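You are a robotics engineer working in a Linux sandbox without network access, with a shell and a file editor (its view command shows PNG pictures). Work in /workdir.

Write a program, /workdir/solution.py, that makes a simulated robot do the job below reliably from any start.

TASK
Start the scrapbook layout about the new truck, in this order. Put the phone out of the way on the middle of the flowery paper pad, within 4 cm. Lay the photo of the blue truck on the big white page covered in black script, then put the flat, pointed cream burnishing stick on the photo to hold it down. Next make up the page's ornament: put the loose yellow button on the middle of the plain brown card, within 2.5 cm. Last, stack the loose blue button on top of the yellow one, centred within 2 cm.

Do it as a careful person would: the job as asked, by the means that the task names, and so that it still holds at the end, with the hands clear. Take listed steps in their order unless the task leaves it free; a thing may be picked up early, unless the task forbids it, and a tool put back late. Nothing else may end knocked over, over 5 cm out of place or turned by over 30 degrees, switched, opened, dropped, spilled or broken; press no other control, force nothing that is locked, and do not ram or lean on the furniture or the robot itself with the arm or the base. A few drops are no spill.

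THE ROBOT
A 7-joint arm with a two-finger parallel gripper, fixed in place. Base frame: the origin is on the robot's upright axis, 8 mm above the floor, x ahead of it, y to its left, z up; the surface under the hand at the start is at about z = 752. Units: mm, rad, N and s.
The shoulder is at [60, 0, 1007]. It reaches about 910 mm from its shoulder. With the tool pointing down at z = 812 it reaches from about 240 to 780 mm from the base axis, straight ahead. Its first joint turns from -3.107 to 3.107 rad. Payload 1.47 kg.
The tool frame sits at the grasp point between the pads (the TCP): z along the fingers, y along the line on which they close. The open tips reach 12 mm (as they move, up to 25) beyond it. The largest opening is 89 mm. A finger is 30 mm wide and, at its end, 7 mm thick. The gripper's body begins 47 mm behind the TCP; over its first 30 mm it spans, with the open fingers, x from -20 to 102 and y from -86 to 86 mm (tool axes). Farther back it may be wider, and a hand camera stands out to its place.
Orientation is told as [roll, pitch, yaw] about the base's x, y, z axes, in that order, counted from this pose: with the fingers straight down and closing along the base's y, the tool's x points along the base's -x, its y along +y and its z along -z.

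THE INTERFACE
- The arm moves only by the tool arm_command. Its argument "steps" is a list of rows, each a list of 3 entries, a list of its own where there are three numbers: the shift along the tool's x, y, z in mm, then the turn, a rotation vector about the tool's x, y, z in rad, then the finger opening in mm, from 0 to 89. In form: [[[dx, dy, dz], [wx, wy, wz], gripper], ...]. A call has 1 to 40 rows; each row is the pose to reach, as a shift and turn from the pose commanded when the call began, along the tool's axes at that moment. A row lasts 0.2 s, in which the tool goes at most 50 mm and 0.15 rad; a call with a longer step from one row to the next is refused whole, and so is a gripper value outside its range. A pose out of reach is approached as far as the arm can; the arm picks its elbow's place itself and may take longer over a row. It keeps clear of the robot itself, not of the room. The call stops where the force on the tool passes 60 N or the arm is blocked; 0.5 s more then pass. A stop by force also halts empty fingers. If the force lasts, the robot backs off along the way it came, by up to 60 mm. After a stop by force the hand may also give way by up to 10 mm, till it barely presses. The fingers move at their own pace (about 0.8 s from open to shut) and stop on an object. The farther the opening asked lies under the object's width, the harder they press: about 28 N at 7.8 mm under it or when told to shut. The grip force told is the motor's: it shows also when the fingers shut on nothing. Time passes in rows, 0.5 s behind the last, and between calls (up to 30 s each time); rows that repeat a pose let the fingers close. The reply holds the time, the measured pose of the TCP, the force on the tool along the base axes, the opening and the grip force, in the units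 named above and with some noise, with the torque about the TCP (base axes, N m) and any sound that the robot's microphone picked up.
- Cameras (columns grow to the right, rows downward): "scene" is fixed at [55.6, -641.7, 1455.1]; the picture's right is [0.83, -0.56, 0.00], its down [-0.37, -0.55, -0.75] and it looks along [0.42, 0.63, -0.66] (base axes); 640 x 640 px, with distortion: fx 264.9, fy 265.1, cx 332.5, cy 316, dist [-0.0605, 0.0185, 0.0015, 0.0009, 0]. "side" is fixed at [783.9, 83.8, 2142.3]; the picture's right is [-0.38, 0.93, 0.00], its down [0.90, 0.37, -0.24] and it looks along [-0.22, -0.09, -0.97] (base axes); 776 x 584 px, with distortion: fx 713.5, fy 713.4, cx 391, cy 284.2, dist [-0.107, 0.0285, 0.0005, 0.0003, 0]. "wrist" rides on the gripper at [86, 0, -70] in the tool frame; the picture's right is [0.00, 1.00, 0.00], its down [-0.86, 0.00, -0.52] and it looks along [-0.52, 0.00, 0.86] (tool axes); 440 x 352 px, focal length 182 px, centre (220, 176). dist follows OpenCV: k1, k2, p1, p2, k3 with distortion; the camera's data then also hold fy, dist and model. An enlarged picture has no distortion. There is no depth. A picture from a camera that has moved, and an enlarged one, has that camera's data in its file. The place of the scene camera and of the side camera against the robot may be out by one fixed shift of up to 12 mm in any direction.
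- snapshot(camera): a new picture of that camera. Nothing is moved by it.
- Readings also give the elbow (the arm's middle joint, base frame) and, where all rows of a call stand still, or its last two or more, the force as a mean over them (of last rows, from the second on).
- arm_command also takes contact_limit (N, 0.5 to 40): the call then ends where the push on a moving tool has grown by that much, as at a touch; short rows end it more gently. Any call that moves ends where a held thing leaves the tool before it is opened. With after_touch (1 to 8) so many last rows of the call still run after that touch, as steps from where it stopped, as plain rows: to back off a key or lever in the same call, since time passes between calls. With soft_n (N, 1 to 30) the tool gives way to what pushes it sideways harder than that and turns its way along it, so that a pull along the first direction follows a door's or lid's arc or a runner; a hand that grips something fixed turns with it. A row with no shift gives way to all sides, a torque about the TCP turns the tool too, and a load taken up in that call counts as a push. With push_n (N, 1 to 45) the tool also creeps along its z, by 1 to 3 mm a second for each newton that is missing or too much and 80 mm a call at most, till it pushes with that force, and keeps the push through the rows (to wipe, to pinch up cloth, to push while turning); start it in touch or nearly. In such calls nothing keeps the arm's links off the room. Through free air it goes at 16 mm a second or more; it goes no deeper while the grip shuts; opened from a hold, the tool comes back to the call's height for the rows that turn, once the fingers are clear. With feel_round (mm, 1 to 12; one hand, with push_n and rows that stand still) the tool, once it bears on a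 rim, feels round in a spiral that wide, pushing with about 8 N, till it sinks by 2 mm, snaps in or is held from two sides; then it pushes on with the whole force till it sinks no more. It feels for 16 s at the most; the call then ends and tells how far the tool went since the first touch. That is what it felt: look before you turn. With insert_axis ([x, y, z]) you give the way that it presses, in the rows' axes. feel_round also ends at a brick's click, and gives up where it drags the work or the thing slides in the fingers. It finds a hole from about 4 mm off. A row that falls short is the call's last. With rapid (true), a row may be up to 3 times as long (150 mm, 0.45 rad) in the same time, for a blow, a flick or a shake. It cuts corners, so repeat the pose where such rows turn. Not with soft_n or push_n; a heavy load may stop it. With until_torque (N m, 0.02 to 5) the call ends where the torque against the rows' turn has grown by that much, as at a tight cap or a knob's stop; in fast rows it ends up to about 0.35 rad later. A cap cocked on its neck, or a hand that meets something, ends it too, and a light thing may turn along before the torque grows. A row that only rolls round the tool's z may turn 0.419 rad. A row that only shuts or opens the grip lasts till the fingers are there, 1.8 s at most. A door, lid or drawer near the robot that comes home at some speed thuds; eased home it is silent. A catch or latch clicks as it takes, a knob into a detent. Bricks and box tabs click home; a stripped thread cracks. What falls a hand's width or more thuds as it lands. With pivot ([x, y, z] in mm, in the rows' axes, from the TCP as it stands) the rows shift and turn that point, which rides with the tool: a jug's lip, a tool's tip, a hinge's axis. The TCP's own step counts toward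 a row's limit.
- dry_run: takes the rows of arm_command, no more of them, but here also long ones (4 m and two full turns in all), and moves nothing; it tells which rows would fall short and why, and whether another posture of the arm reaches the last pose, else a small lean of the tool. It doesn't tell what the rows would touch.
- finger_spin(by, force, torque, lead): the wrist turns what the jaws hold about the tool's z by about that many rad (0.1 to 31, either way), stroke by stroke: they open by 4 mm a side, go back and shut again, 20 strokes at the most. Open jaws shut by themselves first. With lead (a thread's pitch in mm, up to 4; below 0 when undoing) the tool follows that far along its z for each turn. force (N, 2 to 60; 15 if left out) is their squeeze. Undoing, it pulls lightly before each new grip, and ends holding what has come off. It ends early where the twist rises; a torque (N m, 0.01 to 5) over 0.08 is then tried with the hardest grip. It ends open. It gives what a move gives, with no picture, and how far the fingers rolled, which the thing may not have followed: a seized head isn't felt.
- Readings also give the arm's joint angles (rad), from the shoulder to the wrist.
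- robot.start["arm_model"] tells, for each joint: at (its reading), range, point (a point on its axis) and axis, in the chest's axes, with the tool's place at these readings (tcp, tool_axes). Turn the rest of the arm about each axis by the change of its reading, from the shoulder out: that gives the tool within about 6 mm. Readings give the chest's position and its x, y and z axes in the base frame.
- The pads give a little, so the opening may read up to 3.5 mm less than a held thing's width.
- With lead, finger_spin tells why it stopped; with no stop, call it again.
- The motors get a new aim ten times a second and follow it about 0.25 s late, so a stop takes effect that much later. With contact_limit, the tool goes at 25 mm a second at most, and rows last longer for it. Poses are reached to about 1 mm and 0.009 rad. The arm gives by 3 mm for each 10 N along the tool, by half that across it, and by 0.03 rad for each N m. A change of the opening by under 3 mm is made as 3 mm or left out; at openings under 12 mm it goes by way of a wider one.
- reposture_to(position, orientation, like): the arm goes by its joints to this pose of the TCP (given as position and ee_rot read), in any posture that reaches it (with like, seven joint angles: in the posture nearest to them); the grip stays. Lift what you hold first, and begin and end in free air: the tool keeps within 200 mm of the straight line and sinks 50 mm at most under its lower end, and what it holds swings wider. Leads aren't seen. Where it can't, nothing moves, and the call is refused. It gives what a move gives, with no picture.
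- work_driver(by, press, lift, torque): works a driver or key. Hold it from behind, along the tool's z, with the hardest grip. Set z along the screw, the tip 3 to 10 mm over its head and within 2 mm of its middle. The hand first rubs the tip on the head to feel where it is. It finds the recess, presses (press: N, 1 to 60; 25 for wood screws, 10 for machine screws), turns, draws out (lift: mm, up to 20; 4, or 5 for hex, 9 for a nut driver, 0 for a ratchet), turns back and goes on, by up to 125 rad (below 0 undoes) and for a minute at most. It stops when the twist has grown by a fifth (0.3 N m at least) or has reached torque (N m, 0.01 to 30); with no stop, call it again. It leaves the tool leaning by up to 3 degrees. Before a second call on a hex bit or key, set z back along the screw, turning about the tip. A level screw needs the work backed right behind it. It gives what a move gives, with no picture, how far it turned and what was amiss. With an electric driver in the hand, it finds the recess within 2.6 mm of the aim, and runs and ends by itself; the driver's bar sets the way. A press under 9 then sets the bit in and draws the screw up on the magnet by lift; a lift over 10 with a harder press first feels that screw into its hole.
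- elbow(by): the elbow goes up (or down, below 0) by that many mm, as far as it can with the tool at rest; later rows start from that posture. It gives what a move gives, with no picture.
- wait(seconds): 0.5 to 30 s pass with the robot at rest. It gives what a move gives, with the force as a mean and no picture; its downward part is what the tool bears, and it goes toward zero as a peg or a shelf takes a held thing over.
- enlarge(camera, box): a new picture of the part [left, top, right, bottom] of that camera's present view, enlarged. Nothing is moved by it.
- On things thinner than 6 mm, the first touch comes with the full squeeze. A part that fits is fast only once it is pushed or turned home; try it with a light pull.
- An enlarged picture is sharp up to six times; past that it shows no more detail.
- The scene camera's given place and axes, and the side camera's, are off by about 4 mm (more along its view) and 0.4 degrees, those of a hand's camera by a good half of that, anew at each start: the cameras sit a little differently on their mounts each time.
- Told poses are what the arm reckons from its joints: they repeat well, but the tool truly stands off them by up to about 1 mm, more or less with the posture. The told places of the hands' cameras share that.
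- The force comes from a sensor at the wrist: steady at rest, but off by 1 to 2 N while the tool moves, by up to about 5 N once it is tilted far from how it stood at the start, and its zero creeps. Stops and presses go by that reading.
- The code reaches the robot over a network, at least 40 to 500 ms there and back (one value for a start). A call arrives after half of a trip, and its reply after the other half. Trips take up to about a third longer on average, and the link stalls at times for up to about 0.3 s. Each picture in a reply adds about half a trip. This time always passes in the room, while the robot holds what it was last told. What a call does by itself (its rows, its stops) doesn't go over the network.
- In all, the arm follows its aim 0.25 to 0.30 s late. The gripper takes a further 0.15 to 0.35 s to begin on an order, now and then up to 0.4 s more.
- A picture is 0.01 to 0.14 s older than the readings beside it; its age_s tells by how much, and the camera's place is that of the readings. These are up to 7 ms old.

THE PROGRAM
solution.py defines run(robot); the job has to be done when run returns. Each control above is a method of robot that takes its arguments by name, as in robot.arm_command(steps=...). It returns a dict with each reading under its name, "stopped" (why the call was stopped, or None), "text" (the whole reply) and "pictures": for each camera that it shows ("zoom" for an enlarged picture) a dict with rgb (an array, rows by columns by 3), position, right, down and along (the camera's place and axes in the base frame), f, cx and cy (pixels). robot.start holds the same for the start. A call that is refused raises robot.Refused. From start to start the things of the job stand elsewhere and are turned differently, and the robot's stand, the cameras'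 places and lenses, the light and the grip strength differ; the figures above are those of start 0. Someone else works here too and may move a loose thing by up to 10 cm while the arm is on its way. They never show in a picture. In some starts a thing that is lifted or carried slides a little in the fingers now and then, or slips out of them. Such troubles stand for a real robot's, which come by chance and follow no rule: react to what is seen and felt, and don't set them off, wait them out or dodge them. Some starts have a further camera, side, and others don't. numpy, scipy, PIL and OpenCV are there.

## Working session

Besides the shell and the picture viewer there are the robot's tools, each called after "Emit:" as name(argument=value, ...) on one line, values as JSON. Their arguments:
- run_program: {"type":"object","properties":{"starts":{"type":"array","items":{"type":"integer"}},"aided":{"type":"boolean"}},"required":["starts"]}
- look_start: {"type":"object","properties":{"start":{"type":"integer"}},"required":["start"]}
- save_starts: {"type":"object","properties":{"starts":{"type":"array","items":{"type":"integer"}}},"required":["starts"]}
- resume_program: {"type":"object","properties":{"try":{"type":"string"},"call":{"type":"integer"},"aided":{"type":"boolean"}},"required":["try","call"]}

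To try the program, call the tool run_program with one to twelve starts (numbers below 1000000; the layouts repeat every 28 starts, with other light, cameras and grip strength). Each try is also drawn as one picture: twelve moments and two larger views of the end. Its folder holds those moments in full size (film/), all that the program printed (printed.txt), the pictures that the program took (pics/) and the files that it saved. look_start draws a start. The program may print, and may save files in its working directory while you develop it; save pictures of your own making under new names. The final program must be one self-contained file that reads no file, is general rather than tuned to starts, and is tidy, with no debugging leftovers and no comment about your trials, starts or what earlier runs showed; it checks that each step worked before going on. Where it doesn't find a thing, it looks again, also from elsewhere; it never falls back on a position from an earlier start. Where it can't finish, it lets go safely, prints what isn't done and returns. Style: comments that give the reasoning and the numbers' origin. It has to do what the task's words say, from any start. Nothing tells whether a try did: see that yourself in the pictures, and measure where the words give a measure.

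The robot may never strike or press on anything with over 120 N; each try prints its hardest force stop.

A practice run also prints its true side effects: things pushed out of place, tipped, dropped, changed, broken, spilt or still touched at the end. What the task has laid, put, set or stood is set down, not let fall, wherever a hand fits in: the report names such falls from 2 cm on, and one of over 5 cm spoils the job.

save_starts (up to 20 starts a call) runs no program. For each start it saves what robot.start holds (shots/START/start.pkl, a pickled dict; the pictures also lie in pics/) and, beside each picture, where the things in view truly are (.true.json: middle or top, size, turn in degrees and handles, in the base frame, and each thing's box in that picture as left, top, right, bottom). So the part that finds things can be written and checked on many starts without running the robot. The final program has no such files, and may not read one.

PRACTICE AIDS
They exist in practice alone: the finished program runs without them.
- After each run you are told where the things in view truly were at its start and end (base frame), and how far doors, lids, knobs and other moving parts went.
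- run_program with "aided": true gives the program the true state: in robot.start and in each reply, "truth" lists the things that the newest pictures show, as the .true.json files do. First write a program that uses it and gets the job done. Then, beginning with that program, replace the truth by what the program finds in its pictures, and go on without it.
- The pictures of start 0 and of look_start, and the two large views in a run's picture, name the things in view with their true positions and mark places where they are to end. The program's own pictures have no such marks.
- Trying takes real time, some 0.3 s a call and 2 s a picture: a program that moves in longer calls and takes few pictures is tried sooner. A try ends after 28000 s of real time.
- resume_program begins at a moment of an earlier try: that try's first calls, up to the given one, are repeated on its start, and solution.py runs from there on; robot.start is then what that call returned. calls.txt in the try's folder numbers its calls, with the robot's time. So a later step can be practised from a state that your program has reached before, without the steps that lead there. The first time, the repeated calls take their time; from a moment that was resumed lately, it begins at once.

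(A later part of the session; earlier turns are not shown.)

Emit:
run_program(starts=[32,43,51], aided=true)

```text
start 32: the program ran to its end; ended at 657 s after 314 calls; force stops 0; side effects: none; picture: runs/038_start32/film.png
truly, at the start (base frame, mm): phone middle [519.0, -215.0, 769.0], turned -95.0 degrees; paper pad middle [665.0, 138.0, 767.0], turned 98.0 degrees; truck photo middle [400.0, -5.0, 775.0], its own corners [[327.0, 50.0, 774.0], [321.0, -51.0, 774.0], [474.0, -60.0, 774.0], [479.0, 42.0, 774.0]], 100% lying open; script scrapbook page middle [421.0, -247.0, 764.0], its own corners [[274.0, -90.0, 764.0], [265.0, -395.0, 764.0], [569.0, -404.0, 764.0], [578.0, -99.0, 764.0]], 100% lying open; paper burnisher middle [278.0, -14.0, 766.0], turned -18.0 degrees; button middle [792.0, -117.0, 765.0], turned -91.0 degrees; kraft card middle [308.0, 209.0, 764.0], its own corners [[256.0, 246.0, 764.0], [258.0, 170.0, 764.0], [359.0, 171.0, 764.0], [358.0, 248.0, 764.0]], 100% lying open; button middle [775.0, 7.0, 765.0], turned 102.0 degrees; pink dotted paper middle [470.0, 172.0, 764.0], its own corners [[388.0, 243.0, 764.0], [399.0, 91.0, 764.0], [551.0, 101.0, 764.0], [540.0, 253.0, 764.0]], 100% lying open; green sprig paper middle [476.0, 180.0, 764.0], its own corners [[401.0, 257.0, 764.0], [398.0, 105.0, 764.0], [551.0, 102.0, 764.0], [554.0, 255.0, 764.0]], 100% lying open; yellow check paper middle [482.0, 188.0, 764.0], its own corners [[414.0, 271.0, 764.0], [399.0, 120.0, 764.0], [550.0, 104.0, 764.0], [566.0, 255.0, 764.0]], 100% lying open; paper pad's cover middle [667.0, 138.0, 769.0], turned to -0.0 degrees (shut 0.0, open 180.0); embossing crank middle [503.0, 361.0, 886.0], turned to 0.0 degrees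 (shut 0.0, open 1440.0); black ink pad lid middle [705.0, -15.0, 775.0], turned -92.0 degrees; black ink pad middle [705.0, -15.0, 769.0], turned -92.0 degrees; blank gift tag middle [587.0, 314.0, 764.0], its own corners [[616.0, 335.0, 764.0], [548.0, 338.0, 764.0], [546.0, 293.0, 764.0], [615.0, 290.0, 764.0]], 100% lying open
truly, at the end (base frame, mm): phone middle [665.0, 138.0, 775.0], turned -76.0 degrees; paper pad middle [665.0, 138.0, 767.0], turned 98.0 degrees; truck photo middle [426.0, -248.0, 764.0], its own corners [[351.0, -194.0, 764.0], [348.0, -296.0, 764.0], [500.0, -301.0, 764.0], [504.0, -199.0, 764.0]], 100% lying open; script scrapbook page middle [421.0, -247.0, 764.0], its own corners [[273.0, -91.0, 764.0], [265.0, -395.0, 764.0], [569.0, -404.0, 764.0], [578.0, -99.0, 764.0]], 100% lying open; paper burnisher middle [426.0, -246.0, 767.0], turned -24.0 degrees; button middle [307.0, 209.0, 765.0], turned -114.0 degrees; kraft card middle [308.0, 209.0, 764.0], its own corners [[257.0, 247.0, 764.0], [258.0, 170.0, 764.0], [359.0, 172.0, 764.0], [358.0, 248.0, 764.0]], 100% lying open; button middle [306.0, 209.0, 769.0], turned 163.0 degrees; road trip stamp middle [264.0, 386.0, 776.0], turned -85.0 degrees; eraser middle [400.0, -5.0, 769.0], turned -2.0 degrees; pink dotted paper middle [474.0, 175.0, 764.0], its own corners [[389.0, 241.0, 764.0], [408.0, 90.0, 764.0], [559.0, 109.0, 764.0], [540.0, 260.0, 764.0]], 100% lying open; green sprig paper middle [476.0, 180.0, 764.0], its own corners [[401.0, 257.0, 764.0], [398.0, 105.0, 764.0], [551.0, 102.0, 764.0], [554.0, 255.0, 764.0]], 100% lying open; yellow check paper middle [482.0, 188.0, 764.0], its own corners [[414.0, 271.0, 764.0], [399.0, 120.0, 764.0], [550.0, 104.0,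 764.0], [566.0, 255.0, 764.0]], 100% lying open; embossing crank middle [503.0, 361.0, 886.0], turned to 0.0 degrees (shut 0.0, open 1440.0); love it stamp middle [266.0, 448.0, 776.0], turned -91.0 degrees; embossing folder's lid middle [401.0, 470.0, 801.0], turned to -0.0 degrees (shut 0.0, open 110.0)
truly, parts that move: paper pad's cover turns from 0 (shut) to 180 (open) degrees: -0 at the start, -0 to -0 on the way, -0 at the end; embossing crank turns from 0 (shut) to 1440 (open) degrees: 0 at the start, 0 to 0 on the way, 0 at the end; punch lever turns from 0 (shut) to 12 (open) degrees: -0 at the start, -0 to -0 on the way, -0 at the end; embossing folder's lid turns from 0 (shut) to 110 (open) degrees: -0 at the start, -0 to -0 on the way, -0 at the end; embossing folder slides from 0 (shut) to 200 (open) mm: 0 at the start, 0 to 0 on the way, 0 at the end; phone side key slides from 0 (shut) to 1 (open) mm: -0 at the start, -0 to -0 on the way, -0 at the end; volume down key slides from 0 (shut) to 1 (open) mm: -0 at the start, -0 to -0 on the way, -0 at the end; volume up key slides from 0 (shut) to 1 (open) mm: -0 at the start, -0 to -0 on the way, -0 at the end

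start 43: the program ran to its end; ended at 708 s after 314 calls; force stops 0; side effects: ink black was pushed out of place; picture: runs/038_start43/film.png
truly, at the start (base frame, mm): phone middle [522.0, -186.0, 770.0], turned 73.0 degrees; paper pad middle [767.0, 143.0, 767.0], turned 173.0 degrees; truck photo middle [431.0, 6.0, 775.0], its own corners [[361.0, 65.0, 775.0], [350.0, -36.0, 775.0], [501.0, -53.0, 775.0], [513.0, 48.0, 775.0]], 100% lying open; script scrapbook page middle [438.0, -237.0, 764.0], its own corners [[300.0, -72.0, 764.0], [274.0, -376.0, 764.0], [577.0, -402.0, 764.0], [603.0, -98.0, 764.0]], 100% lying open; paper burnisher middle [303.0, 52.0, 767.0], turned 168.0 degrees; button middle [656.0, -49.0, 766.0], turned -87.0 degrees; kraft card middle [351.0, 224.0, 764.0], its own corners [[301.0, 264.0, 764.0], [298.0, 188.0, 764.0], [400.0, 184.0, 764.0], [403.0, 261.0, 764.0]], 100% lying open; button middle [791.0, -24.0, 766.0], turned -124.0 degrees; embossing crank middle [554.0, 366.0, 887.0], turned to 0.0 degrees (shut 0.0, open 1440.0); pink dotted paper middle [510.0, 179.0, 765.0], its own corners [[433.0, 254.0, 765.0], [435.0, 102.0, 765.0], [587.0, 104.0, 765.0], [585.0, 256.0, 765.0]], 100% lying open; green sprig paper middle [517.0, 186.0, 764.0], its own corners [[446.0, 268.0, 764.0], [435.0, 116.0, 764.0], [587.0, 105.0, 764.0], [598.0, 257.0, 764.0]], 100% lying open; yellow check paper middle [524.0, 194.0, 764.0], its own corners [[461.0, 281.0, 764.0], [436.0, 131.0, 764.0], [587.0, 106.0, 764.0], [611.0, 257.0, 764.0]], 100% lying open; blank gift tag middle [635.0, 314.0, 764.0], its own corners [[665.0, 334.0, 764.0], [597.0, 340.0, 764.0], [593.0, 295.0, 764.0], [661.0, 289.0, 764.0]],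 100% lying open; embossing folder's lid middle [458.0, 480.0, 802.0], turned to -0.0 degrees (shut 0.0, open 110.0); embossing machine middle [564.0, 471.0, 821.0], turned -95.0 degrees; embossing folder middle [461.0, 480.0, 797.0], slid to 0.0 (shut 0.0, open 200.0)
truly, at the end (base frame, mm): phone middle [767.0, 145.0, 776.0], turned 101.0 degrees; paper pad middle [767.0, 143.0, 767.0], turned 173.0 degrees; truck photo middle [443.0, -241.0, 764.0], its own corners [[374.0, -181.0, 764.0], [361.0, -282.0, 764.0], [512.0, -301.0, 764.0], [526.0, -200.0, 764.0]], 100% lying open; script scrapbook page middle [439.0, -237.0, 764.0], its own corners [[300.0, -72.0, 764.0], [274.0, -376.0, 764.0], [577.0, -402.0, 764.0], [604.0, -98.0, 764.0]], 100% lying open; paper burnisher middle [441.0, -239.0, 768.0], turned 150.0 degrees; button middle [350.0, 223.0, 766.0], turned -67.0 degrees; kraft card middle [351.0, 223.0, 764.0], its own corners [[301.0, 262.0, 764.0], [300.0, 186.0, 764.0], [401.0, 184.0, 764.0], [403.0, 260.0, 764.0]], 100% lying open; button middle [349.0, 223.0, 770.0], turned -154.0 degrees; road trip stamp middle [317.0, 404.0, 777.0], turned -88.0 degrees; eraser middle [431.0, 6.0, 770.0], turned -5.0 degrees; pink dotted paper middle [510.0, 179.0, 765.0], its own corners [[433.0, 254.0, 765.0], [435.0, 102.0, 765.0], [587.0, 104.0, 765.0], [585.0, 256.0, 765.0]], 100% lying open; green sprig paper middle [517.0, 186.0, 764.0], its own corners [[446.0, 268.0, 764.0], [435.0, 116.0, 764.0], [587.0, 105.0, 764.0], [598.0, 257.0, 764.0]], 100% lying open; yellow check paper middle [524.0, 194.0, 764.0], its own corners [[461.0, 281.0, 764.0], [436.0, 131.0, 764.0], [587.0, 106.0, 764.0], [611.0, 257.0, 764.0]], 100% lying open; embossing crank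 middle [554.0, 366.0, 887.0], turned to 0.0 degrees (shut 0.0, open 1440.0); love it stamp middle [323.0, 466.0, 777.0], turned -94.0 degrees; embossing folder's lid middle [458.0, 480.0, 802.0], turned to -0.0 degrees (shut 0.0, open 110.0)
truly, parts that move: embossing crank turns from 0 (shut) to 1440 (open) degrees: 0 at the start, 0 to 0 on the way, 0 at the end; embossing folder's lid turns from 0 (shut) to 110 (open) degrees: -0 at the start, -0 to -0 on the way, -0 at the end; embossing folder slides from 0 (shut) to 200 (open) mm: 0 at the start, 0 to 0 on the way, 0 at the end; punch lever turns from 0 (shut) to 12 (open) degrees: -0 at the start, -0 to -0 on the way, -0 at the end; paper pad's cover turns from 0 (shut) to 180 (open) degrees: -0 at the start, -0 to -0 on the way, -0 at the end; volume up key slides from 0 (shut) to 1 (open) mm: -0 at the start, -0 to -0 on the way, -0 at the end; volume down key slides from 0 (shut) to 1 (open) mm: -0 at the start, -0 to -0 on the way, -0 at the end; phone side key slides from 0 (shut) to 1 (open) mm: -0 at the start, -0 to -0 on the way, -0 at the end

start 51: the program ran to its end; ended at 666 s after 302 calls; force stops 0; side effects: none; picture: runs/038_start51/film.png
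truly, at the start (base frame, mm): phone middle [477.0, -271.0, 760.0], turned -51.0 degrees; paper pad middle [722.0, 262.0, 758.0], turned 176.0 degrees; truck photo middle [402.0, 77.0, 766.0], its own corners [[326.0, 127.0, 765.0], [326.0, 26.0, 765.0], [479.0, 26.0, 765.0], [478.0, 128.0, 765.0]], 100% lying open; script scrapbook page middle [438.0, -164.0, 755.0], its own corners [[281.0, -16.0, 755.0], [290.0, -321.0, 755.0], [595.0, -312.0, 755.0], [585.0, -7.0, 755.0]], 100% lying open; paper burnisher middle [209.0, 276.0, 757.0], turned 90.0 degrees; button middle [793.0, 62.0, 756.0], turned 42.0 degrees; kraft card middle [297.0, 284.0, 755.0], its own corners [[244.0, 318.0, 755.0], [249.0, 242.0, 755.0], [351.0, 250.0, 755.0], [345.0, 326.0, 755.0]], 100% lying open; button middle [533.0, 125.0, 756.0], turned -39.0 degrees; stamp cleaning pad lid middle [712.0, -106.0, 766.0], turned -89.0 degrees; teal ink pad lid middle [710.0, -11.0, 766.0], turned -89.0 degrees; stamp cleaning pad middle [712.0, -106.0, 760.0], turned -89.0 degrees; teal ink pad middle [710.0, -11.0, 760.0], turned -89.0 degrees; black ink pad lid middle [707.0, 84.0, 766.0], turned -89.0 degrees; black ink pad middle [707.0, 84.0, 760.0], turned -89.0 degrees; journaling pen middle [689.0, -266.0, 759.0], turned -86.0 degrees; pink dotted paper middle [461.0, 257.0, 755.0], its own corners [[375.0, 323.0, 755.0], [395.0, 172.0, 755.0], [546.0, 192.0, 755.0], [527.0, 343.0, 755.0]], 100% lying open
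truly, at the end (base frame, mm): phone middle [720.0, 263.0, 767.0], turned -68.0 degrees; paper pad middle [722.0, 262.0, 758.0], turned 176.0 degrees; truck photo middle [437.0, -166.0, 755.0], its own corners [[360.0, -116.0, 755.0], [361.0, -217.0, 755.0], [513.0, -216.0, 755.0], [513.0, -115.0, 755.0]], 100% lying open; script scrapbook page middle [439.0, -165.0, 755.0], its own corners [[282.0, -17.0, 755.0], [291.0, -321.0, 755.0], [595.0, -312.0, 755.0], [587.0, -8.0, 755.0]], 100% lying open; paper burnisher middle [434.0, -164.0, 758.0], turned -23.0 degrees; button middle [292.0, 288.0, 757.0], turned 53.0 degrees; kraft card middle [294.0, 288.0, 755.0], its own corners [[239.0, 321.0, 755.0], [247.0, 245.0, 755.0], [348.0, 256.0, 755.0], [340.0, 332.0, 755.0]], 100% lying open; button middle [291.0, 287.0, 760.0], turned 3.0 degrees; eraser middle [402.0, 80.0, 760.0], turned 2.0 degrees; road trip stamp middle [243.0, 459.0, 767.0], turned -82.0 degrees; pink dotted paper middle [462.0, 256.0, 755.0], its own corners [[376.0, 320.0, 755.0], [397.0, 169.0, 755.0], [548.0, 191.0, 755.0], [526.0, 342.0, 755.0]], 100% lying open; green sprig paper middle [468.0, 264.0, 755.0], its own corners [[387.0, 336.0, 755.0], [396.0, 184.0, 755.0], [548.0, 192.0, 755.0], [539.0, 344.0, 755.0]], 100% lying open; yellow check paper middle [473.0, 272.0, 755.0], its own corners [[399.0, 351.0, 755.0], [395.0, 198.0, 755.0], [547.0, 194.0, 755.0], [552.0, 346.0, 755.0]], 100% lying open; embossing crank middle [483.0, 448.0, 878.0], turned to 0.0 degrees (shut 0.0, open 1440.0); love it stamp middle [241.0, 521.0, 767.0], turned -88.0 degrees; embossing folder's lid middle [374.0, 551.0, 792.0], turned to -0.0 degrees (shut 0.0, open 110.0)
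truly, parts that move: embossing crank turns from 0 (shut) to 1440 (open) degrees: 0 at the start, 0 to 0 on the way, 0 at the end; embossing folder's lid turns from 0 (shut) to 110 (open) degrees: -0 at the start, -0 to -0 on the way, -0 at the end; embossing folder slides from 0 (shut) to 200 (open) mm: 0 at the start, 0 to 0 on the way, 0 at the end; volume up key slides from 0 (shut) to 1 (open) mm: -0 at the start, -0 to -0 on the way, -0 at the end; volume down key slides from 0 (shut) to 1 (open) mm: -0 at the start, -0 to -0 on the way, -0 at the end; phone side key slides from 0 (shut) to 1 (open) mm: -0 at the start, -0 to -0 on the way, -0 at the end; paper pad's cover turns from 0 (shut) to 180 (open) degrees: -0 at the start, -0 to -0 on the way, -0 at the end; punch lever turns from 0 (shut) to 12 (open) degrees: -0 at the start, -0 to -0 on the way, -0 at the end
```

```bash
cd /workdir && python lg.py; grep -E "leads|survey|spy (stick|yellow|blue)|DROP (yellow|blue)" runs/036_start42/log.txt | cut -c1-170 | sed -n '5,14p;22,27p;41,47p'
```

```text
start32 sv 1 carr 13 lay 1 DONE #314 cpu 104 | pad:60,47,48 phone:82,70h,83!,80,65h,80!,73,45h,81,82 page:99,88,92 photo:89,87h,84,85,65,86 stick:50,30,50,32,90,70h,91!,91,66h,75!,68,49h,67,67 card:96,91,97,97 yello:97,96h,97!,97,96h,97!,97,96h,96!,97,96h,65g,92g,97,97,1,1 blue:97,97h,97!,97,97h,97!,97,96h,28g,82g,97,97
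start43 sv 1 carr 14 lay 1 DONE #314 cpu 95 | pad:66,46,46 phone:78,79h,78!,78,77h,76!,68,61h,78,78 page:99,94,94 photo:89,86h,76,78,55,78 stick:94,85h,91!,92,20h,93!,94,91h,91!,90,82h,67,67 card:97,94,97,97 yello:97,96h,97!,97,97h,97!,97,95h,97!,97,95h,28g,73g,97,96,2,2 blue:97,97h,97!,97,95h,97!,97,95h,28g,73g,97,97
     #130 take <stick 336.2,-2.2 a346 z770.5 s0.92> G(P(336,-2,789.7 h6.05 l0.00,0.00) c0.03) -> None 
start51 sv 1 carr 13 lay 1 DONE #302 cpu 85 | pad:66,43,42 phone:83,79h,81!,80,80h,82!,81,79h,80,79 page:99,93,91 photo:81,75h,73,75,56,75 stick:70,80h,87!,85,83h,93!,93,87h,66,66 card:96,96,97,97 yello:85,94h,84!,96,95h,94!,96,95h,94!,95,93h,28g,78g,96,95,1,1 blue:97,94h,97!,97,94h,97!,97,95h,22g,72g,97,97
#84 leads page -> [<page 542.3,-138.6 a1 z752.8 s0.87> <page 542.0,-76.0 a1 z752.8 s0.53> <page 545.1,-212.7 a4 z752.8 s0.38>] 
#86 leads photo -> [<photo 498.1,99.6 a2 z752.8 s0.83>] 
#107 leads stick -> [<stick 467.8,517.8 a-3 z758.8 s0.42> <stick 471.9,656.2 a182 z758.8 s0.41> <stick 777.0,-47.3 a94 z758.8 s0.39>] 
#109 spy stick 468,518 110 [0] -> <stick 460.3,507.3 a2 z758.8 s0.44> 
#111 spy stick 460,507 110 [0] -> <stick 462.5,501.6 a3 z758.8 s0.30> 
#113 spy stick 472,656 110 [0] -> <stick 464.1,639.6 a184 z758.8 s0.46> 
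#115 spy stick 464,640 110 [0] -> <stick 472.5,659.2 a183 z758.8 s0.35> 
#117 spy stick 777,-47 110 [0] -> <stick 794.9,-46.3 a93 z758.8 s0.34> 
#119 spy stick 777,-47 110 [0] -> <stick 766.1,66.6 a87 z758.8 s0.16> 
#132 survey -> None 
#170 spy stick 474,-21 110 [0] -> <stick 473.9,-20.7 a179 z758.8 s0.73> 
#173 spy stick 474,-21 15 [0.0] -> <stick 476.5,-20.7 a178 z758.8 s0.48> 
#187 spy stick 546,-143 110 [0] -> <stick 542.9,-140.9 a159 z758.8 s0.68> 
#187 leads card -> [<card 390.1,305.9 a6 z752.8 s0.94>] 
#189 leads yellow button -> [] 
#202 survey -> None 
#257 spy yellow button 560,175 110 [0] -> <yellow button 560.2,175.9 a0 z756.8 s0.97> 
#260 spy yellow button 560,176 15 [0.0] -> <yellow button 560.5,175.9 a0 z756.8 s0.96> 
#268 DROP yellow button P(482,235,804.5 h1.08 l0.00,0.00)
#273 spy yellow button 482,235 110 [0] -> <yellow button 509.7,214.1 a0 z756.8 s0.95> 
#275 spy yellow button 510,214 110 [0] -> <yellow button 509.8,213.8 a0 z756.8 s0.96> 
#278 spy yellow button 510,214 15 [0.0] -> <yellow button 509.8,214.0 a0 z756.8 s0.96> 
#285 spy yellow button 365,282 6 [26.5] -> <yellow button 363.7,282.8 a0 z783.3 s0.62> 
```

```bash
cd /workdir && ls && ls runs | tail -8 && ls runs/038_start43 runs/038_start43/film && wc -l src/*.py && cat mk.sh
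```

```text
__pycache__
base.py
collect.py
data
dl.py
ed.py
exp_arm.py
exp_head.py
lg.py
lib0.py
mk.sh
pics
plan_test.py
runs
rv.py
shots
solution.py
src
src_v1
src_v2
src_v3
src_v4
start0
stress.py
t1.py
t10.py
t11.py
t12.py
t13.py
t14.py
t15.py
t16.py
t17.py
t18.py
t19.py
t2.py
t20.py
t21.py
t22.py
t23.py
t24.py
t25.py
t26.py
t27.py
t3.py
t4.py
t5.py
t6.py
t7.py
t8.py
t9.py
tab.py
v
x.py
x1.py
zs.py
036_start32
036_start42
036_start43
036_start51
037_start10
038_start32
038_start43
038_start51
runs/038_start43:
calls.txt
film
film.png
log.txt
pics
printed.txt
solution.py

runs/038_start43/film:
00_0s.png
01_27s.png
02_64s.png
03_91s.png
04_122s.png
05_160s.png
06_218s.png
07_295s.png
08_370s.png
09_460s.png
10_599s.png
11_708s.png
  212 src/a_arm.py
  296 src/b_eye.py
  231 src/c_look.py
  360 src/d_job.py
   57 src/z_dev.py
 1156 total
#!/bin/sh
cat src/a_arm.py src/b_eye.py src/c_look.py src/d_job.py > solution.py
[ "$1" = final ] || cat src/z_dev.py >> solution.py
[ -n "$2" ] && cat "$2" >> solution.py
python -m py_compile solution.py
```

```bash
cd /workdir && cat src/a_arm.py
```

```text
import copy
import functools
import itertools
from collections import Counter, namedtuple

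import cv2
import numpy as np
from scipy.optimize import least_squares
from scipy.spatial.transform import Rotation

UP = np.array([0.0, 0.0, 1.0])
OPEN = 89.0


def wrap(angle):
    return (angle + np.pi) % (2 * np.pi) - np.pi


def unit(angle):
    return np.array([np.cos(angle), np.sin(angle), 0.0])


def at(point, z):
    return np.array([point[0], point[1], z], float)


def spot(place, z):
    """Places on the desk are complex numbers, x + iy in mm, so that turning a shape is a product."""
    return np.array([place.real, place.imag, z], float)


def place_of(point):
    return complex(point[0], point[1])


def turn(vector):
    return cv2.Rodrigues(np.asarray(vector, float))[0]


def tip_length(opening):
    """How far the fingertips stand beyond the TCP. They swing on 54.6 mm links and are longest, 25.2 mm,
    at an opening of 18 mm (fitted to touches on a table at seven openings)."""
    return 25.2 - 54.6 + np.sqrt(54.6 ** 2 - (opening / 2 - 9) ** 2)


class Pose(namedtuple("Pose", "point heading lean")):
    """A TCP pose. heading: the bearing of the camera's side of the upright hand. lean: a level vector, the way
    that the fingers point off the vertical, its length being the angle."""

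    @property
    def axes(self):
        return turn(np.cross(self.lean, UP)) @ turn(self.heading * UP) @ np.diag([1.0, -1.0, -1.0])

    @staticmethod
    def from_axes(point, axes):
        sideways = at(axes[:, 2], 0)
        size = np.linalg.norm(sideways)
        lean = sideways * np.arctan2(size, -axes[2, 2]) / max(size, 1e-9)
        upright = turn(np.cross(UP, lean)) @ axes
        return Pose(np.array(point, float), np.arctan2(upright[1, 0], upright[0, 0]), lean)

    def shifted(self, by):
        return self._replace(point=self.point + by)

    def backed(self, by):
        return self.shifted(-by * self.axes[:, 2])

    def to_base(self, points):
        return self.point + points @ self.axes.T

    def to_tool(self, points):
        return (points - self.point) @ self.axes

    def turned(self, angle, place):
        """Turned about the upright line through the place."""
        spin, pivot = turn(angle * UP), spot(place, 0)
        return Pose(pivot + spin @ (self.point - pivot), self.heading + angle, spin @ self.lean)

    def lowest(self, opening):
        """The height of the fingertips' lowest corner. They are 30 mm wide and 7 mm thick."""
        slope = self.axes[2]
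        return self.point[2] + tip_length(opening) * slope[2] - 15 * abs(slope[0]) - (opening / 2 + 7) * abs(slope[1])

    def standing(self, z, opening):
        """Raised or lowered till that corner is at height z."""
        return self.shifted((z - self.lowest(opening)) * UP)


class Arm:
    TOLD_ZERO = np.diag([-1.0, 1.0, -1.0])  # the tool's axes at roll = pitch = yaw = 0

    def __init__(self, robot):
        self.robot, self.reply, self.opening = robot, robot.start, OPEN
        model = robot.start["arm_model"]
        chest, origin = np.array(robot.start["chest axes"]).T, np.array(robot.start["chest position"])
        self.zero, self.limits = np.array(model["at"]), np.array(model["range"])
        self.joint_points = np.array(model["point"]) @ chest.T + origin
        self.joint_axes = np.array(model["axis"]) @ chest.T
        self.tool = chest @ model["tcp"] + origin, chest @ np.array(model["tool_axes"]).T
        self.shoulder = at(self.joint_points[0], 0)

    @property
    def pose(self):
        axes = Rotation.from_euler("xyz", self.reply["ee_rot"]).as_matrix() @ self.TOLD_ZERO
        return Pose.from_axes(self.reply["position"], axes)

    @property
    def width(self):
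        return self.reply["gripper_width"]

    @property
    def holding(self):
        """Empty jaws end at most 0.4 mm wider than they were told; the photo keeps them 1.7 mm apart."""
        return self.width > self.opening + 1

    def polar(self, point):
        """Distance and bearing from the first joint's axis."""
        x, y = np.asarray(point[:2]) - self.shoulder[:2]
        return np.hypot(x, y), np.arctan2(y, x)

    def forward(self, joints):
        rotation, shift, points, axes = np.eye(3), np.zeros(3), [], []
        for point, axis, angle in zip(self.joint_points, self.joint_axes, joints - self.zero):
            points.append(rotation @ point + shift)
            axes.append(rotation @ axis)
            step = turn(axis * angle)
            shift = shift + rotation @ (point - step @ point)
            rotation = rotation @ step
        return rotation @ self.tool[0] + shift, rotation @ self.tool[1], np.array(points), np.array(axes)

    def posture(self, pose):
        """Joint angles for the pose with the elbow straight up (third joint at 0), or None if there are none."""
        bearing = self.polar(pose.point)[1]
        joints = np.array([bearing, 0.4, 0, 2.0, 0, 0.9, wrap(bearing - pose.heading)])
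        free, goal = [0, 1, 3, 4, 5, 6], pose.axes
        for _ in range(40):
            point, axes, points, hinges = self.forward(joints)
            error = np.r_[(pose.point - point) / 300, cv2.Rodrigues(goal @ axes.T)[0].ravel()]
            if np.linalg.norm(error) < 1e-3:
                return joints
            jacobian = np.vstack([np.cross(hinges, point - points).T / 300, hinges.T])[:, free]
            step = jacobian.T @ np.linalg.solve(jacobian @ jacobian.T + 5e-4 * np.eye(6), error)
            joints[free] += step * min(1, 0.4 / np.abs(step).max())
        return None

    def reaches(self, pose):
        """True where the pose leaves some room to each joint's stop, to the stretched elbow (0.4 rad) and to the
        straight wrist (0 rad), near which small moves need large turns."""
        joints = self.posture(pose)
        if joints is None or joints[3] < 0.65 or joints[5] < 0.2 or abs(joints[6]) > 2.8:
            return False
        return bool(np.all((joints > self.limits[:, 0] + 0.02) & (joints < self.limits[:, 1] - 0.02)))

    def backed_to(self, pose, z):
        """The pose backed along the tool up to height z, or as near to it as the arm reaches."""
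        way = max(0, (z - pose.point[2]) / -pose.axes[2, 2])
        return next(filter(self.reaches, (pose.backed(share * way) for share in (1, 0.8, 0.6, 0.4, 0.2))), pose)

    def unwind(self, pose):
        """Goes by the joints to the elbow-up posture. Only for poses high over the desk."""
        angles = Rotation.from_matrix(pose.axes @ self.TOLD_ZERO).as_euler("xyz")
        self.reply = self.robot.reposture_to(position=pose.point.tolist(), orientation=angles.tolist(),
                                             like=self.posture(pose).tolist())

    def path(self, start, goal, stride, level):
        """Poses up to the goal, eased at both ends. The way curves round the shoulder, and the heading is counted
        from the outward bearing, so that the last joint never has to cross its stop, which faces the base. The lean
        turns with the bearing, which keeps it in reach, or with the heading, which keeps a held thing level."""
        def chart(pose):
            radius, bearing = self.polar(pose.point)
            swing = wrap(pose.heading - bearing)
            return np.r_[radius, bearing, pose.point[2], swing, turn(-(bearing + level * swing) * UP) @ pose.lean]

        first, last = chart(start), chart(goal)
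        change = last - first
        length = np.linalg.norm(change[:3] * [1, max(first[0], last[0]), 1])
        angle = abs(change[1] + change[3]) + np.linalg.norm(change[4:]) + abs(change[1]) * 0.5
        count = int(np.ceil(1.3 * max(length / stride, angle / 0.14, 0.1)))
        share = np.arange(1, count + 1) / count
        share -= 0.3 * np.sin(2 * np.pi * share) / (2 * np.pi)
        return [Pose(at(self.shoulder + radius * unit(bearing), z), bearing + swing, turn((bearing + level * swing) * UP) @ lean)
                for radius, bearing, z, swing, *lean in first + share[:, None] * change]

    def move(self, goal, opening=None, stride=45.0, level=False, **options):
        """Moves to the goal by at most stride mm a row. Returns why the move stopped early, or None."""
        if opening is not None:
            self.opening = float(opening)
        return self.follow(self.path(self.pose, goal, stride, level), **options)

    def follow(self, poses, **options):
        for first in range(0, len(poses), 40):
            here = self.pose
            rows = [[here.to_tool(pose.point).tolist(), Rotation.from_matrix(here.axes.T @ pose.axes).as_rotvec().tolist(),
                     self.opening] for pose in poses[first:first + 40]]
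            self.reply = self.robot.arm_command(steps=rows, **options)
            if self.reply["stopped"]:
                return self.reply["stopped"]
        return None

    def jaws(self, opening):
        self.opening = float(opening)
        self.reply = self.robot.arm_command(steps=[[[0, 0, 0], [0, 0, 0], self.opening]] * 3)
        return self.width

    def touch(self, pose, force=2.0):
        """Goes along the tool to the pose and up to 12 mm beyond, till something is felt. The last 6 mm before it are
        crept, since a stop comes 0.25 s late and the arm presses 3 N harder for each mm. The wrist's sensor wavers
        by up to 2 N in motion, so a touch that comes early is tried again with twice the force."""
        if self.move(pose.backed(6), stride=5, contact_limit=force + 1):
            if self.move(pose.backed(6), stride=1.5, contact_limit=2 * force):
                return
        self.move(pose.backed(-12), stride=1.3, contact_limit=force)
```

```bash
cd /workdir && cat src/d_job.py
```

```text
HOVER = 55  # mm back along the tool: from here the camera still sees what the fingers are about to take
CARRY = 27  # mm under a carried thing: 1 cm over the ink pads, and no long fall if it slips
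RAISED = 11  # mm: how high the photo lies where it rests on the eraser
PINCH_LEAN = 0.87  # rad: the farthest that the hand can lean before its lower knuckle meets the desk
PINCH_OPENING = 18  # mm: the fingers are longest here

Grip = namedtuple("Grip", "pose opening cost")
# within: how far off the target's middle the thing may end, the task's measure less a margin for the camera's error.
# shorts: how far short of that middle it may be set down where the arm reaches no farther.
Step = namedtuple("Step", "words kind target within shorts")
STEPS = [
    Step("put the phone on the paper pad", PHONE, PAD, 33, (0, 10, 20)),
    Step("lay the photo on the page", PHOTO, PAGE, 70, (0,)),  # it then lies on the page all round
    Step("put the stick on the photo", STICK, PHOTO, 25, (0,)),
    Step("put the yellow button on the card", YELLOW, CARD, 18, (0,)),
    Step("stack the blue button on the yellow one", BLUE, YELLOW, 7, (0,)),  # farther out it would tip off
]


def cheapest_first(options):
    return [option for _, option in sorted(options, key=lambda pair: pair[0])]


def grips(found, mess, misses):
    """Ways to take a flat thing across its width, with the fingertips level with its underside. The hand leans where
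    reach demands it, but a lean lifts part of the fingertips, so it is limited by the thing's height."""
    kind = found.kind
    opening = min(OPEN, kind.width + 16)
    if kind.symmetry:
        headings, rolls = (found.angle, found.angle + np.pi), (0, 0.03, -0.03, 0.06, -0.06, 0.1, -0.1)
        # The phone's side keys begin 22 mm from its middle, and a finger spans 15 mm to either side.
        offsets = (0,) if kind is PHONE else range(-48, 49, 12)
    else:
        headings, rolls, offsets = np.arange(24) * np.pi / 12, (0,), (0, 4.5, -4.5, 9, -9)
    # A phone that was missed may be propped on an ink pad, 16 mm up at one side or the other.
    cant = (0, 0.18, -0.18)[misses % 3] if kind is PHONE else 0
    finger = patch(-16, 16, kind.width / 2 + 4, opening / 2 + 13)
    options = []
    for heading, offset in itertools.product(headings, offsets):
        middle = found.place + offset * np.exp(1j * heading)
        crowding = mess(middle + np.r_[finger, -finger] * np.exp(1j * heading))
        for lean, roll in itertools.product((0, 0.05, 0.1, 0.15, 0.22, 0.3, 0.38, -0.05, -0.1, -0.2, -0.3), rolls):
            # A long thing is always met by the fingers' low corner; a round one only where its middle lies.
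            gap = abs(roll) * (kind.width + 7) + (0 if kind.symmetry else 15 * abs(lean) - offset * lean)
            if gap > 0.5 * kind.height:
                continue
            pose = Pose(spot(middle, 0), heading, lean * unit(heading) + (roll + cant) * unit(heading + np.pi / 2))
            pose = pose.backed(tip_length(kind.width) - kind.height / 2).standing(found.z - kind.height, kind.width)
            cost = 3 * crowding + 6 * gap / kind.height + abs(lean) + abs(offset) / 80
            options.append(Grip(pose, opening, cost))
    return options


def setting_down(hand, found, angle, goal):
    """The pose at which the thing that the hand holds, turned by the angle, has its underside's middle at the goal."""
    return hand.turned(angle, found.place).shifted(goal - spot(found.place, found.z - found.kind.height))


class Pinch(namedtuple("Pinch", "edge inward side depth")):
    """A hold on the photo's faces at a place on its edge, depth mm from its middle line. The hand leans inward, one
    finger under the other, with the camera to one side."""

    def pose(self, inside, z, opening):
        """The hand with the lower finger's inner tip so far inside the edge, at height z."""
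        pose = Pose(spot(self.edge + inside * self.inward, z), np.angle(self.inward * self.side), PINCH_LEAN * spot(self.inward, 0))
        apart = pose.axes[:, 1] * np.sign(pose.axes[2, 1])
        return pose.backed(tip_length(opening)).shifted(apart * opening / 2)


class Job:
    def __init__(self, robot):
        self.arm = Arm(robot)
        self.eye = Eye(robot, self.arm)
        self.misses = []  # hand poses at which a grip has failed since the last one that held
        self.attempts = Counter()

    def awkwardness(self, pose):
        """A small cost for turning the wrist far, and a large one for repeating a grip that failed."""
        swing = abs(wrap(pose.heading - self.arm.polar(pose.point)[1]))
        again = sum(np.linalg.norm(pose.point - miss.point) < 7 and abs(np.sin(pose.heading - miss.heading)) < 0.4
                    for miss in self.misses)
        return 0.06 * swing + 0.5 * again

    def workable(self, pose):
        return self.arm.reaches(pose) and self.arm.reaches(pose.backed(HOVER))

    def approach(self, pose, opening):
        """Comes down to a pose along the tool, feeling for anything tall beside the way. True if it got there."""
        self.eye.travel(self.arm.backed_to(pose, self.eye.desk + CRUISE), opening)
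        return not self.arm.move(pose, stride=12, contact_limit=8)

    def retreat(self, opening):
        self.arm.jaws(opening)
        self.arm.move(self.arm.pose.backed(HOVER), stride=20)

    def miss(self, pose, opening):
        self.misses.append(pose)
        self.retreat(opening)

    def let_go(self):
        """Sets down whatever is still in the jaws where it is, opens them and backs off."""
        arm = self.arm
        if arm.holding:
            arm.move(arm.pose.standing(self.eye.desk - 3, arm.width), stride=2, contact_limit=3)
        self.retreat(min(OPEN, arm.width + 16))

    def choose_way(self, found, hand, goal):
        """Of some bowed and S-shaped ways to the goal, the one that takes a thing, gripped at the pose hand, over
        the least clutter. Should it slip, it then lands flat and free, and on nothing that it could disturb."""
        start = self.arm.pose
        chord, direct = place_of(goal.point - start.point), self.arm.path(start, goal, 20, True)
        mess = self.eye.clutter(found, found.place + chord / 2, abs(chord) / 2 + 200, 3.0)
        long, wide = found.kind.length / 2 + 20, found.kind.width / 2 + 20  # with room for the fingers
        shadow = found.place + patch(-long, long, -wide, wide, 20) * np.exp(1j * found.angle)
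        body = hand.to_tool(np.array([spot(place, found.z) for place in shadow]))
        phases, options = np.linspace(0, np.pi, len(direct) + 1)[1:], []
        for bow, twist in itertools.product(np.linspace(-0.3, 0.3, 13), np.linspace(-0.1, 0.1, 5)):
            asides = 1j * chord * (bow * np.sin(phases) + twist * np.sin(2 * phases))
            way = [pose.shifted(spot(aside, 0)) for pose, aside in zip(direct, asides)]
            strides = np.abs(np.diff([place_of(pose.point) for pose in [start] + way]))
            risks = np.sqrt([mess(pose.to_base(body) @ [1, 1j, 0]) for pose in way])  # a corner is enough to tilt it
            options.append((strides @ (risks + 0.1), way))
        return next((way for way in cheapest_first(options) if all(map(self.arm.reaches, way[::3]))), direct)

    def convey(self, kind, way):
        """Moves with a thing held. If it is lost or the way is barred, lets go and returns False."""
        if not self.arm.follow(way) and self.arm.holding:
            return True
        self.eye.expect(kind, place_of(self.arm.pose.backed(-75 if kind is PHOTO else -25).point))
        self.let_go()
        return False

    def choose_grip(self, found, target, shorts):
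        """The best grip with which the arm reaches all of the way, the turn to give the thing, and its goal."""
        arm, bearing = self.arm, self.arm.polar(spot(target.place, 0))[1]
        swings = (0, 0.6, -0.6, 1.5, -1.5, 2.6, -2.6)  # the hand's heading at the goal, from the outward bearing
        if found.kind is STICK:
            # Near the photo's diagonal it lies wholly on the photo and leaves some of the trees to be seen.
            swings = wrap(target.angle - bearing + np.array([0.4, -0.4, np.pi + 0.4, np.pi - 0.4]))
        choice = grips(found, self.eye.clutter(found, found.place, 90, 1.0), len(self.misses))
        costs = [grip.cost + self.awkwardness(grip.pose) for grip in choice]
        usable = functools.cache(lambda index: self.workable(choice[index].pose))
        options = itertools.product(range(len(choice)), shorts, swings)
        for index, short, swing in sorted(options, key=lambda option: costs[option[0]] + option[1] / 120 + 0.06 * abs(option[2])):
            if usable(index):
                hand, goal = choice[index].pose, spot(target.place - short * np.exp(1j * bearing), target.z)
                angle = bearing + swing - hand.heading
                there = setting_down(hand, found, angle, goal)
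                if self.workable(there) and all(map(arm.reaches, arm.path(hand.backed(CARRY), there.backed(CARRY), 45, True)[::3])):
                    return choice[index], angle, goal
        raise GiveUp(f"the {found.kind.name} or the {target.kind.name} is out of reach")

    def take(self, found, grip):
        """Grips a thing. Returns it as it was last seen, or None if it had been moved or was missed."""
        arm, eye, kind = self.arm, self.eye, found.kind
        if not self.approach(grip.pose.backed(HOVER), grip.opening):
            return self.miss(grip.pose, grip.opening)
        eye.picture(found.place, kind.length / 2 + 40)
        top = found.z
        now = eye.spy(kind, found.place, 15, (top - kind.height - eye.desk,))
        if now.score < 0.5 * kind.bar:
            return None
        if abs(now.place - found.place) > 3:  # more than the camera's error: parallax, as after a fall onto something
            top += ((now.place - found.place) / (found.slope - now.slope)).real
            top = np.clip(top, eye.desk + kind.height, eye.desk + kind.height + 20)
        now, floor = now.at_height(top), top - kind.height
        if abs(now.place - found.at_height(top).place) > 8:
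            return None
        twist = wrap(2 * (now.angle - found.angle)) / 2 if kind.symmetry else 0
        pose = grip.pose.turned(twist / 2, found.place).shifted(spot(now.place - found.place, top - found.z))
        arm.touch(pose.backed((floor - pose.lowest(grip.opening)) / -pose.axes[2, 2]))
        felt = arm.pose.lowest(grip.opening)
        if felt > floor + 1 + kind.height / 2:  # a finger stands on something
            return self.miss(pose, grip.opening)
        # The fingers lengthen as they close. The pads end 1 mm short of the tips and have to get below the widest
        # part of a button's round rim, 2 mm up, so for thin things the tips end up brushing the floor.
        arm.move(arm.pose.standing(felt - 0.7 + kind.height / 10, kind.width), stride=3)
        # 8 mm under its width gives the heavy phone the full squeeze. Jaws that are told to shut any farther than
        # needed follow a slipping thing and turn it over.
        arm.jaws(kind.width - (8 if kind is PHONE else 3.5))
        if not arm.holding or arm.width > kind.width + 3:
            return self.miss(pose, grip.opening)
        self.misses.clear()
        return now.at_height(felt + kind.height)

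    def shed(self, kind, held):
        """A button is so light that it may cling to a pad of the opened jaws. One that has followed a finger is
        brought back over its place and jogged there, a few mm up, till it is seen to stay behind."""
        arm, eye, low = self.arm, self.eye, self.arm.pose
        place = place_of(low.to_base(held))
        eye.picture(place, 45)
        first = eye.in_hand(kind, held)
        if first is None or abs(first[1]) < 4:
            return
        low = low.shifted(-first[1] * low.axes[:, 1])
        arm.move(low, stride=2)
        for rise in (6, 9) * 30:
            arm.move(low.backed(rise))
            eye.picture(place, 45)
            now = eye.in_hand(kind, first)
            if now is None or np.linalg.norm(now - first) > 0.45 * rise:  # half the parallax of one that is left
                return

    def carry(self, found, target, shorts):
        """Takes a thing and sets it down on the target's middle."""
        arm, eye, kind = self.arm, self.eye, found.kind
        grip, angle, goal = self.choose_grip(found, target, shorts)
        found = self.take(found, grip)
        if not found:
            return
        hand = arm.pose
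        there, held = setting_down(hand, found, angle, goal), hand.to_tool(spot(found.place, found.z))
        # A button hides little, so one picture from 35 mm short shows both how it is held and the target.
        near = there.backed(CARRY).shifted((0 if kind.symmetry else -35) * unit(there.heading))
        if not self.convey(kind, arm.path(hand, hand.backed(CARRY), 12, True)):
            return
        if not self.convey(kind, self.choose_way(found, hand, near)):
            return
        if not kind.symmetry:
            view = eye.picture(target.place, 130)
            seen = eye.in_hand(kind, held)
            held = held if seen is None else seen
            top = arm.pose.to_base(held * [1, 0, 1])  # the jaws centre it
            found = found._replace(place=place_of(top), z=top[2], view=view)
            target = eye.beneath(found, target.kind) or target
            there = setting_down(arm.pose, found, 0, spot(target.place, target.z))
            if not self.convey(kind, arm.path(arm.pose, there.backed(CARRY), 20, True)):
                return
        arm.touch(there)
        eye.expect(kind, place_of(arm.pose.to_base(held)))
        arm.move(arm.pose.backed(0.5))  # so that the opening fingers drag no paper along
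        arm.jaws(grip.opening)
        if not kind.symmetry:
            self.shed(kind, held)
        arm.move(arm.pose.backed(HOVER), stride=20)

    def choose_pinch(self, photo, page):
        """Where on its edge to take the photo, clear of what lies beside it and best facing the page, and where that
        place on the edge is to go."""
        eye, options = self.eye, []
        mess = eye.clutter(photo, photo.place, 130, 1.0)
        for outward, depth, room in ((1j, 51, 45), (-1j, 51, 45), (1, 76, 20), (-1, 76, 20)):
            inward = -outward * np.exp(1j * photo.angle)
            for offset, side in itertools.product(np.linspace(-room, room, 7), (1j, -1j)):
                pinch = Pinch(photo.place + (1j * offset - depth) * inward, inward, side, depth)
                cost = 4 * mess(pinch.edge + patch(-32, -4, -18, 18) * inward) + abs(offset) / 150
                cost += 0.3 * abs(np.angle((page.place - photo.place) / inward)) + self.awkwardness(pinch.pose(0, eye.desk, 0))
                options.append((cost, pinch))
        for pinch, angle in itertools.product(cheapest_first(options), (0, 0.3, -0.3, 0.6, -0.6)):
            spin = np.exp(1j * angle)
            goal = pinch._replace(edge=page.place + (pinch.edge - photo.place) * spin, inward=pinch.inward * spin)
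            if all(self.workable(end.pose(0, eye.desk + 6, PINCH_OPENING)) for end in (pinch, goal)):
                return pinch, goal
        raise GiveUp("the photo is out of reach")

    def lay_photo(self, photo, page):
        """The photo's edges stand free over the eraser, so a finger fits under one."""
        arm, eye, wide = self.arm, self.eye, PINCH_OPENING
        pinch, goal = self.choose_pinch(photo, page)
        eye.travel(pinch.pose(-12, eye.desk + 170, wide), wide)
        if arm.move(pinch.pose(-12, eye.desk + 45, wide), stride=12, contact_limit=8):
            return self.miss(pinch.pose(0, eye.desk, 0), wide)
        eye.picture(photo.place, 110)
        now = eye.spy(PHOTO, photo.place, 15, (RAISED,))
        if now.score < PHOTO.bar or abs(now.place - photo.place) > 6:
            return
        arm.move(pinch.pose(-12, eye.desk + 13, wide), stride=5, contact_limit=3)
        arm.move(pinch.pose(-12, eye.desk, wide), stride=1.3, contact_limit=2)
        low = arm.pose.point[2] - pinch.pose(0, 0, wide).point[2] + 0.7
        # The finger's sloping face meets the edge 6 mm in; 10 mm makes sure of it and leaves the photo on the eraser.
        for inside, z in ((-12, low), (10, low), (10, low + 8)):
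            arm.move(pinch.pose(inside, z, wide), stride=4)
        arm.jaws(0)
        if not arm.holding or arm.width > 4:
            return self.miss(pinch.pose(0, eye.desk, 0), wide)
        self.misses.clear()
        # It hangs in line with the fingers. Its far edge is to clear the eraser, and, once on the page, to stay
        # where it touches while the hand comes down and back.
        droop, span = 2 * pinch.depth * np.cos(PINCH_LEAN), 2 * pinch.depth * (1 - np.sin(PINCH_LEAN))
        for pose, stride in ((pinch.pose(10, low + droop + 15, 0), 12), (goal.pose(6 + span, low + droop + 15, 0), 25),
                             (goal.pose(6, low + 10, 0), 6)):
            if not self.convey(PHOTO, arm.path(arm.pose, pose, stride, True)):
                return
        eye.expect(PHOTO, page.place)
        arm.jaws(14)
        arm.move(arm.pose.shifted(spot(-20 * goal.inward, 2)), stride=4)
        self.retreat(14)

    def draw_photo(self, photo, page):
        """A photo that lies flat can't be pinched. The fingertips hold it better than the desk does, so they press
        on its rear part and slide it, till it is well on the page."""
        arm, opening = self.arm, 40
        toward = (page.place - photo.place) / abs(page.place - photo.place)
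        rear = spot(photo.place - 18 * toward, 0)
        pose = Pose(rear, arm.polar(rear)[1], np.zeros(3)).standing(photo.z, opening)
        if self.approach(pose.backed(HOVER), opening):
            arm.touch(pose)
            arm.move(arm.pose.shifted(spot(page.place - photo.place - 40 * toward, 0)), stride=6, push_n=4)
        self.retreat(opening)

    def check(self, step):
        """Looks at a step's thing, and at its target too if that is new or lies near."""
        eye, kind = self.eye, step.kind
        target = eye.seen.get(step.target.name) or eye.search(step.target, (0,))
        last = eye.seen.get(kind.name)
        on_target = last and abs(last.place - target.place) < step.target.width / 2
        rests = (0, RAISED) if kind is PHOTO else (step.target.height if on_target else 0,)
        found = eye.revisit(kind, rests) or eye.search(kind, rests)
        apart = abs(found.place - target.place)
        hidden = step.target.width <= kind.width and apart < step.within
        if apart < step.within + 60 and not eye.beneath(found, step.target) and not hidden:
            if not eye.revisit(step.target, (0,)):
                eye.search(step.target, (0,))

    def undone(self):
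        """The steps that the latest sightings don't show to be done."""
        def done(step):
            thing, target = self.eye.seen.get(step.kind.name), self.eye.seen.get(step.target.name)
            return thing and target and thing.score and abs(thing.place - target.place) < step.within

        return [step for step in STEPS if not done(step)]

    def work(self):
        """Always takes up the first step that isn't done, so that what a mishap has undone is done again."""
        while self.undone():
            step = self.undone()[0]
            self.check(step)
            if not self.undone() or self.undone()[0] is not step:
                continue
            self.attempts[step.words] += 1
            if self.attempts[step.words] > 12:
                raise GiveUp("twelve attempts failed")
            found, target = self.eye.seen[step.kind.name], self.eye.seen[step.target.name]
            if step.kind is not PHOTO:
                self.carry(found, target, step.shorts)
            elif found.z > self.eye.desk + RAISED / 2:
                self.lay_photo(found, target)
            else:
                self.draw_photo(found, target)

    def review(self):
        """Looks everything over once more. The yellow button is hidden, but lies under the blue one."""
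        for step in STEPS:
            if step.kind is not YELLOW:
                self.check(step)
        self.eye.beneath(self.eye.seen[BLUE.name], CARD)


def run(robot):
    job = Job(robot)
    try:
        job.eye.calibrate()
        job.work()
        job.review()
        job.work()
    except (GiveUp, robot.Refused) as trouble:
        job.let_go()
        print(f"Stopped, as {trouble}. Not done: {'; '.join(step.words for step in job.undone())}.")
```

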